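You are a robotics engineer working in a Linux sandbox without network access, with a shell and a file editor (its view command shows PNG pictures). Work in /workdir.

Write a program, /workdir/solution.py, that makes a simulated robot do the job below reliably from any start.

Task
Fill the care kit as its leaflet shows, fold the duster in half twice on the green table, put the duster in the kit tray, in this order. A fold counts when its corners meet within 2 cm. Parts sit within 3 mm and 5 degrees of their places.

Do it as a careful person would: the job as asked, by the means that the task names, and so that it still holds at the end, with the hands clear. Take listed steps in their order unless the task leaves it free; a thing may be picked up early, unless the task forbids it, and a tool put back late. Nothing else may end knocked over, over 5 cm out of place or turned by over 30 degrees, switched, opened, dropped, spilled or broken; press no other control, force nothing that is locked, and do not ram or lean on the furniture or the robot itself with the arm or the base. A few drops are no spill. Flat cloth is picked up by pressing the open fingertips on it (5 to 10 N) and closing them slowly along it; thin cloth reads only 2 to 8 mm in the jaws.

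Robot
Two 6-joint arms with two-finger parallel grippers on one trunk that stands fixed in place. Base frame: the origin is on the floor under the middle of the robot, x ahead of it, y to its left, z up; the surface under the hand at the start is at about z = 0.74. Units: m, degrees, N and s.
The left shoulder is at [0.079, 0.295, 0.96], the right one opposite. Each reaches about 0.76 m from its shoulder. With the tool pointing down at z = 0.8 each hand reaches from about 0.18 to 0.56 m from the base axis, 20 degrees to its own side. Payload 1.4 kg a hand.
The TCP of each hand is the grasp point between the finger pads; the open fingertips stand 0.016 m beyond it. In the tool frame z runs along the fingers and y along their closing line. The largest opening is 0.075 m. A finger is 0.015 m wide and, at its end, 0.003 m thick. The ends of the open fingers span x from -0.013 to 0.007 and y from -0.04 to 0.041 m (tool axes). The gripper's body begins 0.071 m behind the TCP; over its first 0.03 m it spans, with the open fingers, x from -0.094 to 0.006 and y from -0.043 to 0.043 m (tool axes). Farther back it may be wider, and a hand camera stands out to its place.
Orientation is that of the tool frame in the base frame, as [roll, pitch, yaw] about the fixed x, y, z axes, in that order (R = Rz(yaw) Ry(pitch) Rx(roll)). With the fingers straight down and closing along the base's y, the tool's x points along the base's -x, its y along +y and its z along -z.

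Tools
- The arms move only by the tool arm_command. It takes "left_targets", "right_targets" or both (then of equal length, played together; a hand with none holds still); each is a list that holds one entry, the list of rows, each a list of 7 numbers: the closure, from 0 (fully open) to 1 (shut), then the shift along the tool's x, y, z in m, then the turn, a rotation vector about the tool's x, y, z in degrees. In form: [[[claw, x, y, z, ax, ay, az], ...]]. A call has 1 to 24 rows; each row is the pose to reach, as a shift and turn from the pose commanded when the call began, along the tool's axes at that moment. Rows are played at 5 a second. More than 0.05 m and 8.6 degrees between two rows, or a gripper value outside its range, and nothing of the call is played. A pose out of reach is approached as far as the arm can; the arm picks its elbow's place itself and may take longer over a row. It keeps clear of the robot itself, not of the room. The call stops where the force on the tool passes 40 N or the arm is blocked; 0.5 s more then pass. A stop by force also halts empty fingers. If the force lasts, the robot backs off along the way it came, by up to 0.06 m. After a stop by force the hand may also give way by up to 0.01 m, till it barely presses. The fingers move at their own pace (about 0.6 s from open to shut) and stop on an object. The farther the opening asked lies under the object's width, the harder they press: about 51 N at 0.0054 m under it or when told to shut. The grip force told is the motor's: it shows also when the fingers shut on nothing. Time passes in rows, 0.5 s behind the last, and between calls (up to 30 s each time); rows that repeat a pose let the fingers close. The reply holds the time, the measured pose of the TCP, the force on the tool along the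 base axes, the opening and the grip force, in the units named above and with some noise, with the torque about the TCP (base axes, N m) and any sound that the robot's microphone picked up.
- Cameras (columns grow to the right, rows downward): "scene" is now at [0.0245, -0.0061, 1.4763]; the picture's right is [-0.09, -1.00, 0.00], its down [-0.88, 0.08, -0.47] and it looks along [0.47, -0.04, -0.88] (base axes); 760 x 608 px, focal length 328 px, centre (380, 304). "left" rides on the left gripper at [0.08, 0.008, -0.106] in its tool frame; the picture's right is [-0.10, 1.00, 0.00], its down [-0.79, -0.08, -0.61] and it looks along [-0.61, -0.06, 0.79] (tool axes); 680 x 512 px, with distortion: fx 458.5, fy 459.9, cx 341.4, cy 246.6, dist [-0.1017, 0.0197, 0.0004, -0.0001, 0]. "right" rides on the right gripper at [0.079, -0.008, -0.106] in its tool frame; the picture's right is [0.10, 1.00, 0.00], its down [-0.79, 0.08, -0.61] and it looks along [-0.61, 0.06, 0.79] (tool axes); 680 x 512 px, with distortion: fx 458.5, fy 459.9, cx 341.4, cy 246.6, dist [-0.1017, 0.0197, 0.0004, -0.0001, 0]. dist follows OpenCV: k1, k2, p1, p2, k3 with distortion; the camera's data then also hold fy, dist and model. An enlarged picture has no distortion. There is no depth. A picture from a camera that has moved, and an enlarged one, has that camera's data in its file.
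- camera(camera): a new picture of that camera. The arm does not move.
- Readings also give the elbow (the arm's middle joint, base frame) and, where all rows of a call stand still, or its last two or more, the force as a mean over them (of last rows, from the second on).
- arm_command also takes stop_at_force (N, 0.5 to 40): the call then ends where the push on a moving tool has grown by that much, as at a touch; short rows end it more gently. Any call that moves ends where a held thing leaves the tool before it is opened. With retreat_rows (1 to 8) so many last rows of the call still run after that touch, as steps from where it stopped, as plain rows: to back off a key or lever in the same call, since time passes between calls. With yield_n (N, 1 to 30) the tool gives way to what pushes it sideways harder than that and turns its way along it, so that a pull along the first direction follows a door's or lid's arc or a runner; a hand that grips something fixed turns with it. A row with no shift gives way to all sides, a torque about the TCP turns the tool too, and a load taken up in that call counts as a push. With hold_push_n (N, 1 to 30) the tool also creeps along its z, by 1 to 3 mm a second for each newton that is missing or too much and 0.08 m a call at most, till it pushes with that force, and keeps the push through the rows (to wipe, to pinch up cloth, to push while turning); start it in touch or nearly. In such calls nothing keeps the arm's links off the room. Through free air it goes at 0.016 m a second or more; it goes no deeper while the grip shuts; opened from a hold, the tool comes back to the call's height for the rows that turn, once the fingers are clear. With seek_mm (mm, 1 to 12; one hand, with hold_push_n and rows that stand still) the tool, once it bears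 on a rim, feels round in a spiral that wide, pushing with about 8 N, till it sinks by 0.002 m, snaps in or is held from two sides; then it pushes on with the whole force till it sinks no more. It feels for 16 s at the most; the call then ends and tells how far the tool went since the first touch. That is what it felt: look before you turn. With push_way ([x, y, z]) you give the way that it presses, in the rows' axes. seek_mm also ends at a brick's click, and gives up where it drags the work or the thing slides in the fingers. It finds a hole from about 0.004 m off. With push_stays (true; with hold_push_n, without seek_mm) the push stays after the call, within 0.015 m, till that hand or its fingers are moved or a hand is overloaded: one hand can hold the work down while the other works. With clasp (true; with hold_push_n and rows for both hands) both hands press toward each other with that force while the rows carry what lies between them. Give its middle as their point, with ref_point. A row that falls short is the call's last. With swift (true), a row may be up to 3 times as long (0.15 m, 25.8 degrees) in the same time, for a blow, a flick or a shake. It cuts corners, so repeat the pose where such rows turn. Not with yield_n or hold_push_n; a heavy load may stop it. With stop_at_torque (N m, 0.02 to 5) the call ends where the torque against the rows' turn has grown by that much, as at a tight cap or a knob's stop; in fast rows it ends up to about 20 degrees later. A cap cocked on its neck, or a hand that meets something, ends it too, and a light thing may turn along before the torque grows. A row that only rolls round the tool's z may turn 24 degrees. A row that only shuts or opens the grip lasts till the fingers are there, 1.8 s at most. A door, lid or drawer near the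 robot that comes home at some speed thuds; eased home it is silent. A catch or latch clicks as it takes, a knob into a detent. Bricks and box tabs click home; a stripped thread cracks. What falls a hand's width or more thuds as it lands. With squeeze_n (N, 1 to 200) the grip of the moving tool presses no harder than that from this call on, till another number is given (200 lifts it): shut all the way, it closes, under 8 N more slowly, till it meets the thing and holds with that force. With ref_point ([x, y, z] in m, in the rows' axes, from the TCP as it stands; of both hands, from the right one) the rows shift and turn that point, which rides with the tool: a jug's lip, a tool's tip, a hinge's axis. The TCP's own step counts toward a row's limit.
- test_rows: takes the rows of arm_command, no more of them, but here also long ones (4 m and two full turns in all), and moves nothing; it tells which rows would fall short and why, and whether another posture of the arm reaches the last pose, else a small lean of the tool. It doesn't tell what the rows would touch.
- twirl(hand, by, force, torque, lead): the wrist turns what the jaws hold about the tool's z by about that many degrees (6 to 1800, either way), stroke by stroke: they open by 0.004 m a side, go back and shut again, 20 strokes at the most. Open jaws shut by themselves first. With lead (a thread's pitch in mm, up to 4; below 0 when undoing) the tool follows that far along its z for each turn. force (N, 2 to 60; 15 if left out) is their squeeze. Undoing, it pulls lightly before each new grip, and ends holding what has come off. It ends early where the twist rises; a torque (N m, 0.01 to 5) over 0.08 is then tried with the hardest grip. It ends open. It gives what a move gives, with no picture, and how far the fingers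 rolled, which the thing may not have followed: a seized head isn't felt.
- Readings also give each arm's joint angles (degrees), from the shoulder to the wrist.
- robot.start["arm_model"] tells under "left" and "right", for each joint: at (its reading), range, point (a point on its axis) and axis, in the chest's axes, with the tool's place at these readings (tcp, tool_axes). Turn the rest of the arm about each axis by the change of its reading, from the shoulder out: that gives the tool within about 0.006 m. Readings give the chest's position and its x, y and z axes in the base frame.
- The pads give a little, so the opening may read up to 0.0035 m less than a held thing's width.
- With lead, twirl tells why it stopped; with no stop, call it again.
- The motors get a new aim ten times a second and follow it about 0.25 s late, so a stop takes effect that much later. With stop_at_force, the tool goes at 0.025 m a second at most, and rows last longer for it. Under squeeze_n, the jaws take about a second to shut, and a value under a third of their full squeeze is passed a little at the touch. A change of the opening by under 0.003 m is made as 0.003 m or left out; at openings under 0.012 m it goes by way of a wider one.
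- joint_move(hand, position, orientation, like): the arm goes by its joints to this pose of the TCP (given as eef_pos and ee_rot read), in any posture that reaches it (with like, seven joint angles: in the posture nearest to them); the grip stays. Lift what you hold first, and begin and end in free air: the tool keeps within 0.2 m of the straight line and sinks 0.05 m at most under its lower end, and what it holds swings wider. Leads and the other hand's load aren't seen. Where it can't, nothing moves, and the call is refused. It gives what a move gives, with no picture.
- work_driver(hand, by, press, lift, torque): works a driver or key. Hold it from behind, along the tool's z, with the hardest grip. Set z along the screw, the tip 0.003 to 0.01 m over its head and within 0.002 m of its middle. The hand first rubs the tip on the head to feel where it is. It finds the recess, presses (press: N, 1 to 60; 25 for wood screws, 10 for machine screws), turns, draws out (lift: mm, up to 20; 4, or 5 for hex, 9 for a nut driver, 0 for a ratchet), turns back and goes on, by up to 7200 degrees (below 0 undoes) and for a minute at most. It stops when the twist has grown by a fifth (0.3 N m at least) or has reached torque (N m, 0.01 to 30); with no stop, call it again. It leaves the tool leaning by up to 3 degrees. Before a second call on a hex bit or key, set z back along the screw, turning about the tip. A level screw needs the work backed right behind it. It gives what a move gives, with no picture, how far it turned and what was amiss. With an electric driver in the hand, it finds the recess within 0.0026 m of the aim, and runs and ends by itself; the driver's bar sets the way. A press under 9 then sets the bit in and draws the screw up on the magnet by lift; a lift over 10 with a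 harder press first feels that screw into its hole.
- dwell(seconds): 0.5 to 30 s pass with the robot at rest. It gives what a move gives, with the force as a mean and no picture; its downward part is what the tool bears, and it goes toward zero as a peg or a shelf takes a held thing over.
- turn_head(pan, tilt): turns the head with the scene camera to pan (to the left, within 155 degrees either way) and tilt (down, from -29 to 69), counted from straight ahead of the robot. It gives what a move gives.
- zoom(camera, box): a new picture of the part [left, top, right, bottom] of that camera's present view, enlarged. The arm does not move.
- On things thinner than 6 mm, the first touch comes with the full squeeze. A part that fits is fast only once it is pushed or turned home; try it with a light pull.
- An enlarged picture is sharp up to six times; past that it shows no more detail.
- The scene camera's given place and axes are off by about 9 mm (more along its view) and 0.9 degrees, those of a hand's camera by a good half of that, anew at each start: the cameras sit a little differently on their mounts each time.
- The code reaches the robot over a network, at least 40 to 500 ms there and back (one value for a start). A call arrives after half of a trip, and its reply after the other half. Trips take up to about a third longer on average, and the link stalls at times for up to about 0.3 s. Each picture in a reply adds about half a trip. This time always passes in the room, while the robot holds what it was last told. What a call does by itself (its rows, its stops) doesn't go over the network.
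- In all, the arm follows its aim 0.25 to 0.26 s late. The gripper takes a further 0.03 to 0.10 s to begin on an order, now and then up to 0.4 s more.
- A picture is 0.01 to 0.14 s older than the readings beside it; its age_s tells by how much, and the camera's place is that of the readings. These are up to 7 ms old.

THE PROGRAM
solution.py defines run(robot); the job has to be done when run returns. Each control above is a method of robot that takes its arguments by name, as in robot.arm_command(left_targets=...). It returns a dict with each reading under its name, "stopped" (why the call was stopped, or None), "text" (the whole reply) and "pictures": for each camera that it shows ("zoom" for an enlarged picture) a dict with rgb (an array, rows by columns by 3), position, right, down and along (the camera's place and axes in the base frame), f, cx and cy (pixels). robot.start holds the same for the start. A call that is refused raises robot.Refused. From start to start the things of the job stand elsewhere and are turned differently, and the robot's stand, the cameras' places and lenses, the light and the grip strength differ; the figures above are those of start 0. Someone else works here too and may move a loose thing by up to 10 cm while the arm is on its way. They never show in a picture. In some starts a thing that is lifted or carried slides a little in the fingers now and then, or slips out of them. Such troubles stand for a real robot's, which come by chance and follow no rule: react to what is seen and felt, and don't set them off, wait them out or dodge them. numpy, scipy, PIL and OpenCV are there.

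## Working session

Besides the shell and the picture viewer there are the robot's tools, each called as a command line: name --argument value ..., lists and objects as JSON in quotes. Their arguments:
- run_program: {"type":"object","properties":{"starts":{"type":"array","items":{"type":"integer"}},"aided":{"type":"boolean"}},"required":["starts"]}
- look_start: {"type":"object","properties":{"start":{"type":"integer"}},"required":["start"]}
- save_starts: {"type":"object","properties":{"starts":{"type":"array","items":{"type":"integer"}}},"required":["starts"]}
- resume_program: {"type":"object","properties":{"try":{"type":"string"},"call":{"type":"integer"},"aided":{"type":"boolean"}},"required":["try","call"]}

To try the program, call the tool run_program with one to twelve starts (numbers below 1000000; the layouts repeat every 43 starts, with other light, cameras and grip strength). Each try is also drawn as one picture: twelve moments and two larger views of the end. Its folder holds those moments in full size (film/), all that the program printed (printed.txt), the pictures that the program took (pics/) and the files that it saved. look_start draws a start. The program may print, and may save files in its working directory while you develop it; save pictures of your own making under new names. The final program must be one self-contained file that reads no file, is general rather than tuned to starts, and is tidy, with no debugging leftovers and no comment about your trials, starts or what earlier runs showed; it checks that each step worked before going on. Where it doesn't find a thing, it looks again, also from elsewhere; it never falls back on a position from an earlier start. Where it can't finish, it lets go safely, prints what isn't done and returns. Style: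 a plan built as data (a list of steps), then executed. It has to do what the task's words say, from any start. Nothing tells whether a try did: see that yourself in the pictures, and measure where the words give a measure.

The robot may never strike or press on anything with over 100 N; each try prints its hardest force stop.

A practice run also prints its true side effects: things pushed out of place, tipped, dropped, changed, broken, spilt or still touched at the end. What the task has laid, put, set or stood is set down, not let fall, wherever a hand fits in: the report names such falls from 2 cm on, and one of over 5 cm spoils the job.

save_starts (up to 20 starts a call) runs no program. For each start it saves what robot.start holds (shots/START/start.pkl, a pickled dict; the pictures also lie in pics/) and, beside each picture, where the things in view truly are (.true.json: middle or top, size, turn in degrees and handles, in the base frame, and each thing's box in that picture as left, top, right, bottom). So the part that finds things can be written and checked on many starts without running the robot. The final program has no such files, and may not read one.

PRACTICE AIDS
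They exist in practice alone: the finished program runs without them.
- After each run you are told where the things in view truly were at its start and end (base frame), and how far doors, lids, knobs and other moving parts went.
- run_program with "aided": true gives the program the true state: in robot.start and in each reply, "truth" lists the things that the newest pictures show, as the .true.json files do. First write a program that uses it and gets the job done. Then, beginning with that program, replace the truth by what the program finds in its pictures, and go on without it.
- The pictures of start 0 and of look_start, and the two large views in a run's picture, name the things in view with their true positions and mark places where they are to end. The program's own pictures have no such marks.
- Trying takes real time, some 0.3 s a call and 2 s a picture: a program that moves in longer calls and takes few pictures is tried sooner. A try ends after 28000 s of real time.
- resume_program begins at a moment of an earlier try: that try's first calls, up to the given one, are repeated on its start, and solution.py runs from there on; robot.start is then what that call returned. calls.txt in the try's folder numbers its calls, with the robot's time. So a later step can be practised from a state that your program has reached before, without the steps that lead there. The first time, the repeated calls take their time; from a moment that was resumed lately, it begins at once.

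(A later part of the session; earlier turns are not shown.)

View /workdir/pics/m.png

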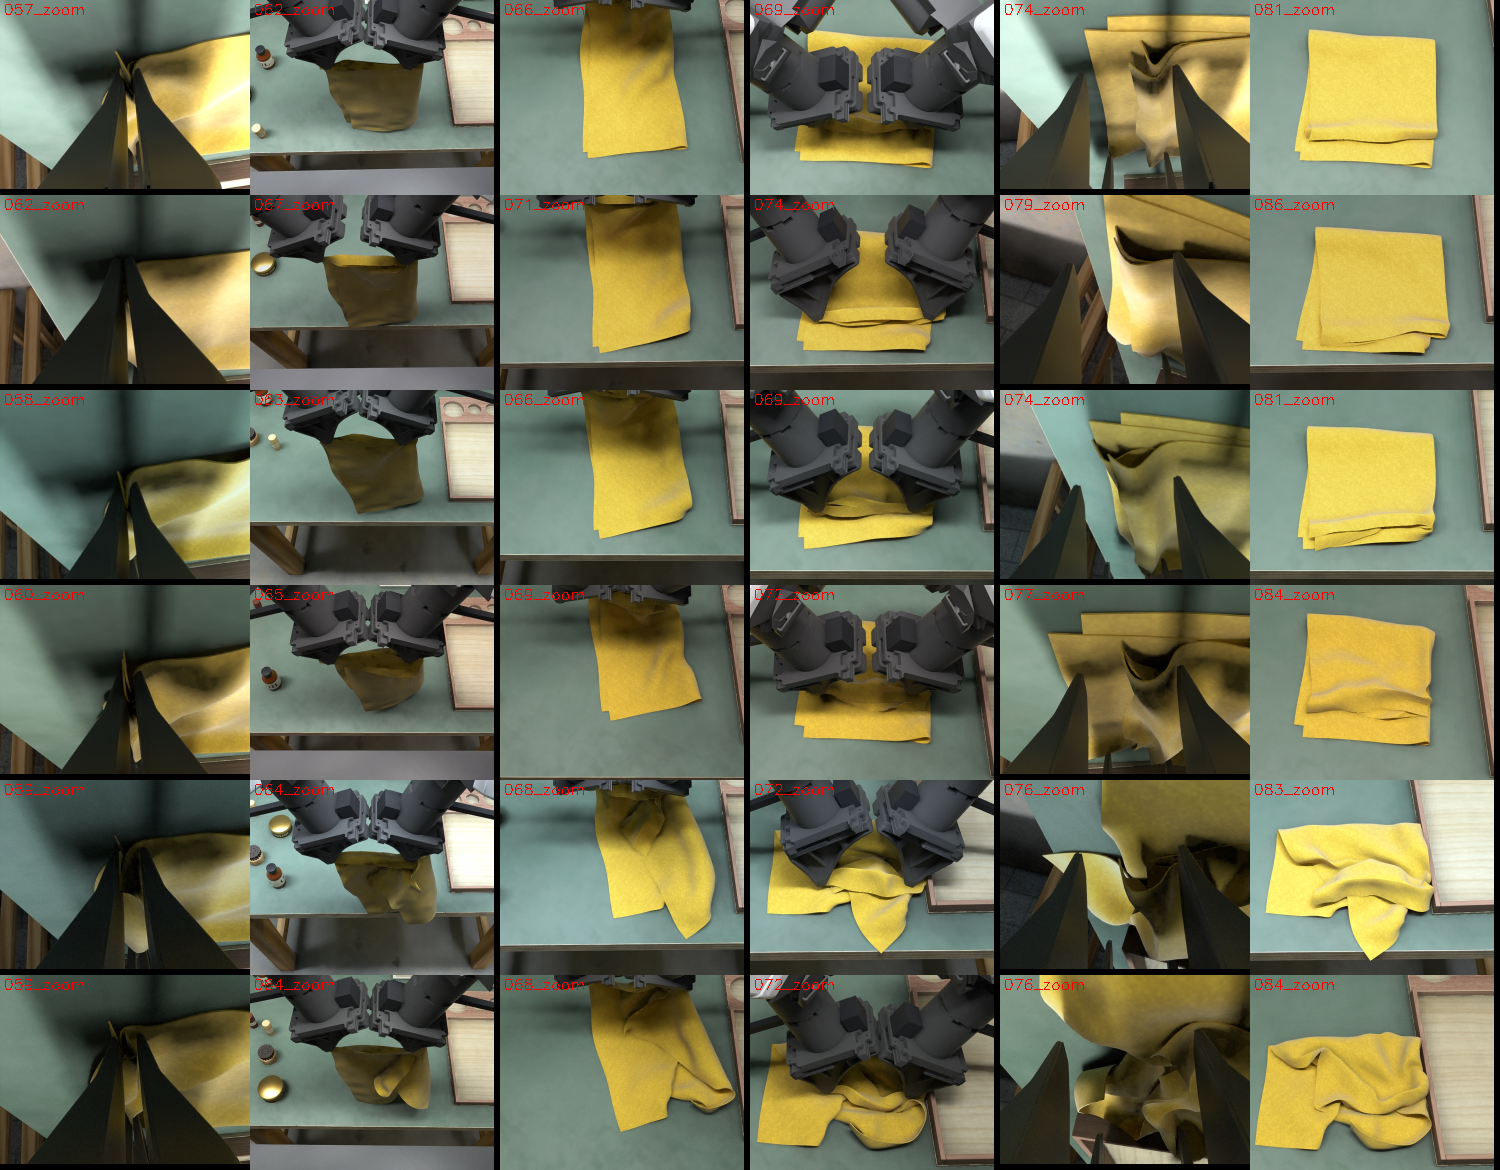

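```bash
cd /workdir && wc -l src/*.py dev/y*.py dev/devx.py && cat mk.sh v.sh
```

```text
    9 src/a_head.py
  116 src/b_geom.py
  121 src/c_view.py
  152 src/d_things.py
  268 src/e_arm.py
   87 src/g_cell.py
    5 dev/y1.py
  124 dev/ya.py
   69 dev/yb.py
   37 dev/yc.py
   73 dev/yd.py
   57 dev/ye.py
   59 dev/yf.py
   85 dev/yg.py
   20 dev/yh.py
   52 dev/devx.py
 1334 total
#!/bin/sh
cd /workdir; cat src/*.py dev/devx.py "$@" > solution.py; python3 -m py_compile solution.py
#!/bin/sh
# v.sh run from-pattern drop-pattern
for d in /workdir/runs/$1_start*; do echo "== ${d##*start}"; sed -n "/$2/,\$p" $d/log.txt | grep -v "^real\|^DUMP${3:+\\|$3}" | cut -c1-200; grep -h "out of reach\|stopped in" $d/replies.txt | grep -v "left the tool" | cut -c1-130 | head -3; done; date
```

```bash
cd /workdir && cat src/a_head.py src/b_geom.py src/c_view.py
```

```text
"""Fill the care kit as its leaflet shows, fold the duster twice and lay it in the kit tray."""
import re
from collections import namedtuple

import cv2
import numpy as np
from scipy import ndimage
from scipy.spatial.transform import Rotation

# ---------------------------------------------------------------- geometry

UP = np.array([0.0, 0.0, 1.0])
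TABLE_Z = 0.74


def unit(v):
    v = np.asarray(v, float)
    return v / np.maximum(np.linalg.norm(v, axis=-1, keepdims=True), 1e-12)


def norm(v):
    return np.linalg.norm(v, axis=-1)


def at_height(p, z):
    return np.array([p[0], p[1], z])


def flat(v):
    return at_height(v, 0.0)


def bearing(v):
    return np.degrees(np.arctan2(v[1], v[0]))


def turned(rotvec):
    return cv2.Rodrigues(np.asarray(rotvec, float))[0]


def about_z(degrees):
    return turned(UP * np.radians(degrees))


def rotvec_of(matrix):
    return Rotation.from_matrix(matrix).as_rotvec()


def segment(a, b, n):
    """Points along a straight edge, with their tangents."""
    a, b = np.asarray(a, float), np.asarray(b, float)
    return a + (b - a) * (np.arange(n)[:, None] + 0.5) / n, np.tile(unit(b - a), (n, 1))


def arc(centre, radius, n, start=0.0, end=2 * np.pi, axes=np.eye(3)):
    """Points along a circular edge, with their tangents."""
    a = (start + (np.arange(n) + 0.5) / n * (end - start))[:, None]
    return (centre + radius * (np.cos(a) * axes[0] + np.sin(a) * axes[1]),
            np.cos(a) * axes[1] - np.sin(a) * axes[0])


def joined(edges):
    return np.vstack([e[0] for e in edges]), np.vstack([e[1] for e in edges])


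def slopes(function, x, steps):
    """How a function changes along each of the steps, as columns."""
    value = function(x)
    return np.stack([(function(x + step * 1e-3) - value) / 1e-3 for step in steps], 1)


def solve(residuals, x, mean, spread, scale, rounds=4):
    """Robust Gauss-Newton fit of x under a Gaussian prior, given as deviations or as a covariance.

    Returns x and its covariance.
    """
    root = np.diag(spread) if np.ndim(spread) == 1 else np.linalg.cholesky(spread)
    x, firmness = np.array(x, float), np.eye(len(x))
    for _ in range(rounds):
        r = residuals(x)
        if not len(r):
            break
        jacobian = slopes(residuals, x, root.T)
        weighted = jacobian.T / (scale ** 2 + r ** 2)
        firmness = weighted @ jacobian + np.eye(len(x))
        x -= root @ np.linalg.solve(firmness, weighted @ r + np.linalg.solve(root, x - mean))
    return x, root @ np.linalg.solve(firmness, root.T)


class Pose(namedtuple("Pose", "at axes")):
    """A place and an attitude; the columns of `axes` are the frame's x, y and z."""

    def shifted(self, by):
        return Pose(self.at + by, self.axes)

    def raised_to(self, z):
        return Pose(at_height(self.at, max(z, self.at[2])), self.axes)

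    def outward(self, points):
        return self.at + np.asarray(points) @ self.axes.T

    def inward(self, points):
        return (np.asarray(points) - self.at) @ self.axes

    def turned_about(self, point, turn):
        return Pose(point + turn @ (self.at - point), turn @ self.axes)

    def toward(self, other, share):
        return Pose(self.at + (other.at - self.at) * share,
                    self.axes @ turned(rotvec_of(self.axes.T @ other.axes) * share))

    def gap(self, other):
        """The shift and the rotation vector that lead to the other pose, in this one's axes."""
        return np.r_[self.inward(other.at), rotvec_of(self.axes.T @ other.axes)]


def attitude(heading, lean):
    """The tool pointing down, its tip leaning toward the heading, its closing line level."""
    return about_z(heading) @ turned([0.0, np.radians(180 - lean), 0.0])


def placing(tool_point, at, axes):
    """The pose that brings a point of the tool to a place."""
    return Pose(at - axes @ tool_point, axes)

# ---------------------------------------------------------------- pictures

class View:
    """A picture and its camera. The columns of `axes` are right, down and along.

    `tones` holds log brightness and the log ratios of red and of blue to green, less the colour cast.
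    """

    def __init__(self, picture, cast=(0.0, 0.0)):
        self.rgb = np.asarray(picture["rgb"], np.float32)
        self.eye = np.array(picture["position"], float)
        self.axes = Rotation.from_matrix(np.array([picture[k] for k in ("right", "down", "along")]).T).as_matrix()
        self.focal = np.array([picture["f"], picture.get("fy", picture["f"])])
        self.centre = np.array([picture["cx"], picture["cy"]]) - 0.5
        self.lens = np.array(picture.get("dist", (0.0, 0.0)), float)[:2]
        self.size = np.array(self.rgb.shape[1::-1])
        self.smooth = cv2.GaussianBlur(self.rgb, (0, 0), 0.9)
        red, green, blue = np.log(cv2.GaussianBlur(self.rgb, (0, 0), 1.2) + 8).transpose(2, 0, 1)
        self.tones = np.dstack([green, red - green - cast[0], blue - green - cast[1]]).astype(np.float32)

    def placed(self, eye, axes):
        view = object.__new__(View)
        view.__dict__.update(self.__dict__, eye=eye, axes=axes)
        return view

    def nudged(self, x):
        """The same picture, its camera shifted and turned along its own axes."""
        return self.placed(self.eye + self.axes @ x[:3], self.axes @ turned(x[3:6]))

    def bend(self, n):
        r2 = np.minimum((n * n).sum(-1, keepdims=True), 2.0)
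        return 1 + self.lens[0] * r2 + self.lens[1] * r2 * r2

    def project(self, points):
        v = (np.asarray(points) - self.eye) @ self.axes
        n = v[..., :2] / np.maximum(v[..., 2:], 1e-3)
        return n * self.bend(n) * self.focal + self.centre

    def ray(self, pixels):
        n = seen = (np.asarray(pixels, float) - self.centre) / self.focal
        for _ in range(6):
            n = seen / self.bend(n)
        return np.concatenate([n, np.ones_like(n[..., :1])], -1) @ self.axes.T

    def on_plane(self, pixels, z):
        ray = self.ray(pixels)
        return self.eye + ray * (z - self.eye[2]) / np.minimum(ray[..., 2:], -1e-3)

    def shows(self, pixels, margin=2):
        return ((pixels >= margin) & (pixels < self.size - 1 - margin)).all(-1)

    def pixels_per_mm(self, point):
        return self.focal[0] * 1e-3 / ((point - self.eye) @ self.axes[:, 2])

    def normals(self, points, tangents):
        """Where edge points appear, and the direction across the edge there."""
        pixels = self.project(points)
        along = unit(self.project(points + tangents * 1e-4) - pixels)
        return pixels, np.stack([-along[:, 1], along[:, 0]], 1)


def sample(image, pixels):
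    """The image's values at a two-dimensional array of pixels."""
    pixels = np.clip(pixels, -1, 4000).astype(np.float32)
    parts = [cv2.remap(image, pixels[i:i + 30000], None, cv2.INTER_LINEAR, borderMode=cv2.BORDER_REPLICATE)
             for i in range(0, len(pixels), 30000)]
    return np.concatenate(parts).reshape(*pixels.shape[:2], -1)


def largest_patch(mask):
    count, labels, stats, _ = cv2.connectedComponentsWithStats(mask.astype(np.uint8))
    return labels == 1 + stats[1:, cv2.CC_STAT_AREA].argmax() if count > 1 else np.zeros(mask.shape, bool)


def border(mask):
    """The pixels round a mask's largest patch, in order."""
    contours = cv2.findContours(mask.astype(np.uint8), cv2.RETR_EXTERNAL, cv2.CHAIN_APPROX_NONE)[0]
    return max(contours, key=cv2.contourArea)[:, 0].astype(float) if contours else np.zeros((0, 2))


Edges = namedtuple("Edges", "index pixels normals")


def find_edges(view, points, tangents, reach, image=None, free=None):
    """For each point of a model edge, the strongest edge in the picture within `reach` pixels across it."""
    image = view.smooth if image is None else image
    pixels, normals = view.normals(points, tangents)
    offsets = np.arange(-reach - 0.5, reach + 0.6, 0.5)
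    profile = sample(image, pixels[:, None] + normals[:, None] * offsets[:, None])
    slope = norm(profile[:, 2:] - profile[:, :-2])
    peak = np.clip(slope.argmax(1), 1, slope.shape[1] - 2)
    before, top, after = (slope[np.arange(len(peak)), peak + k] for k in (-1, 0, 1))
    offset = offsets[peak + 1] + 0.25 * (before - after) / np.minimum(before - 2 * top + after, -1e-6)
    good = (top >= before) & (top >= after) & (top > 1.5) & view.shows(pixels, reach + 1)
    if free is not None:
        good &= sample(free, pixels[:, None])[:, 0, 0] > 0.5
    return Edges(np.flatnonzero(good), (pixels + normals * offset[:, None])[good], normals[good])


def misfit(view, points, edges):
    """How many pixels the model's points lie off the edges found for them."""
    return ((view.project(points[edges.index]) - edges.pixels) * edges.normals).sum(1)


def best_shift(view, points, tangents, reach, image=None, free=None):
    """The shift in pixels that lays a model's edges best on the picture's."""
    image = view.smooth if image is None else image
    pixels, normals = view.normals(points, tangents)
    step = max(1.5, reach / 25)
    image = cv2.GaussianBlur(image, (0, 0), step / 1.5)
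    steps = np.arange(-reach, reach + 0.1, step)
    shifts = np.stack(np.meshgrid(steps, steps), -1).reshape(-1, 1, 2)
    at = pixels + shifts
    across = norm(sample(image, at + normals * step) - sample(image, at - normals * step))
    along = norm(sample(image, at + normals[:, ::-1] * (step, -step)) - sample(image, at - normals[:, ::-1] * (step, -step)))
    worth = (across - along) / (across + along + 12) * view.shows(at)
    if free is not None:
        worth *= sample(free, at)[..., 0]
    return shifts[worth.sum(1).argmax(), 0]
```

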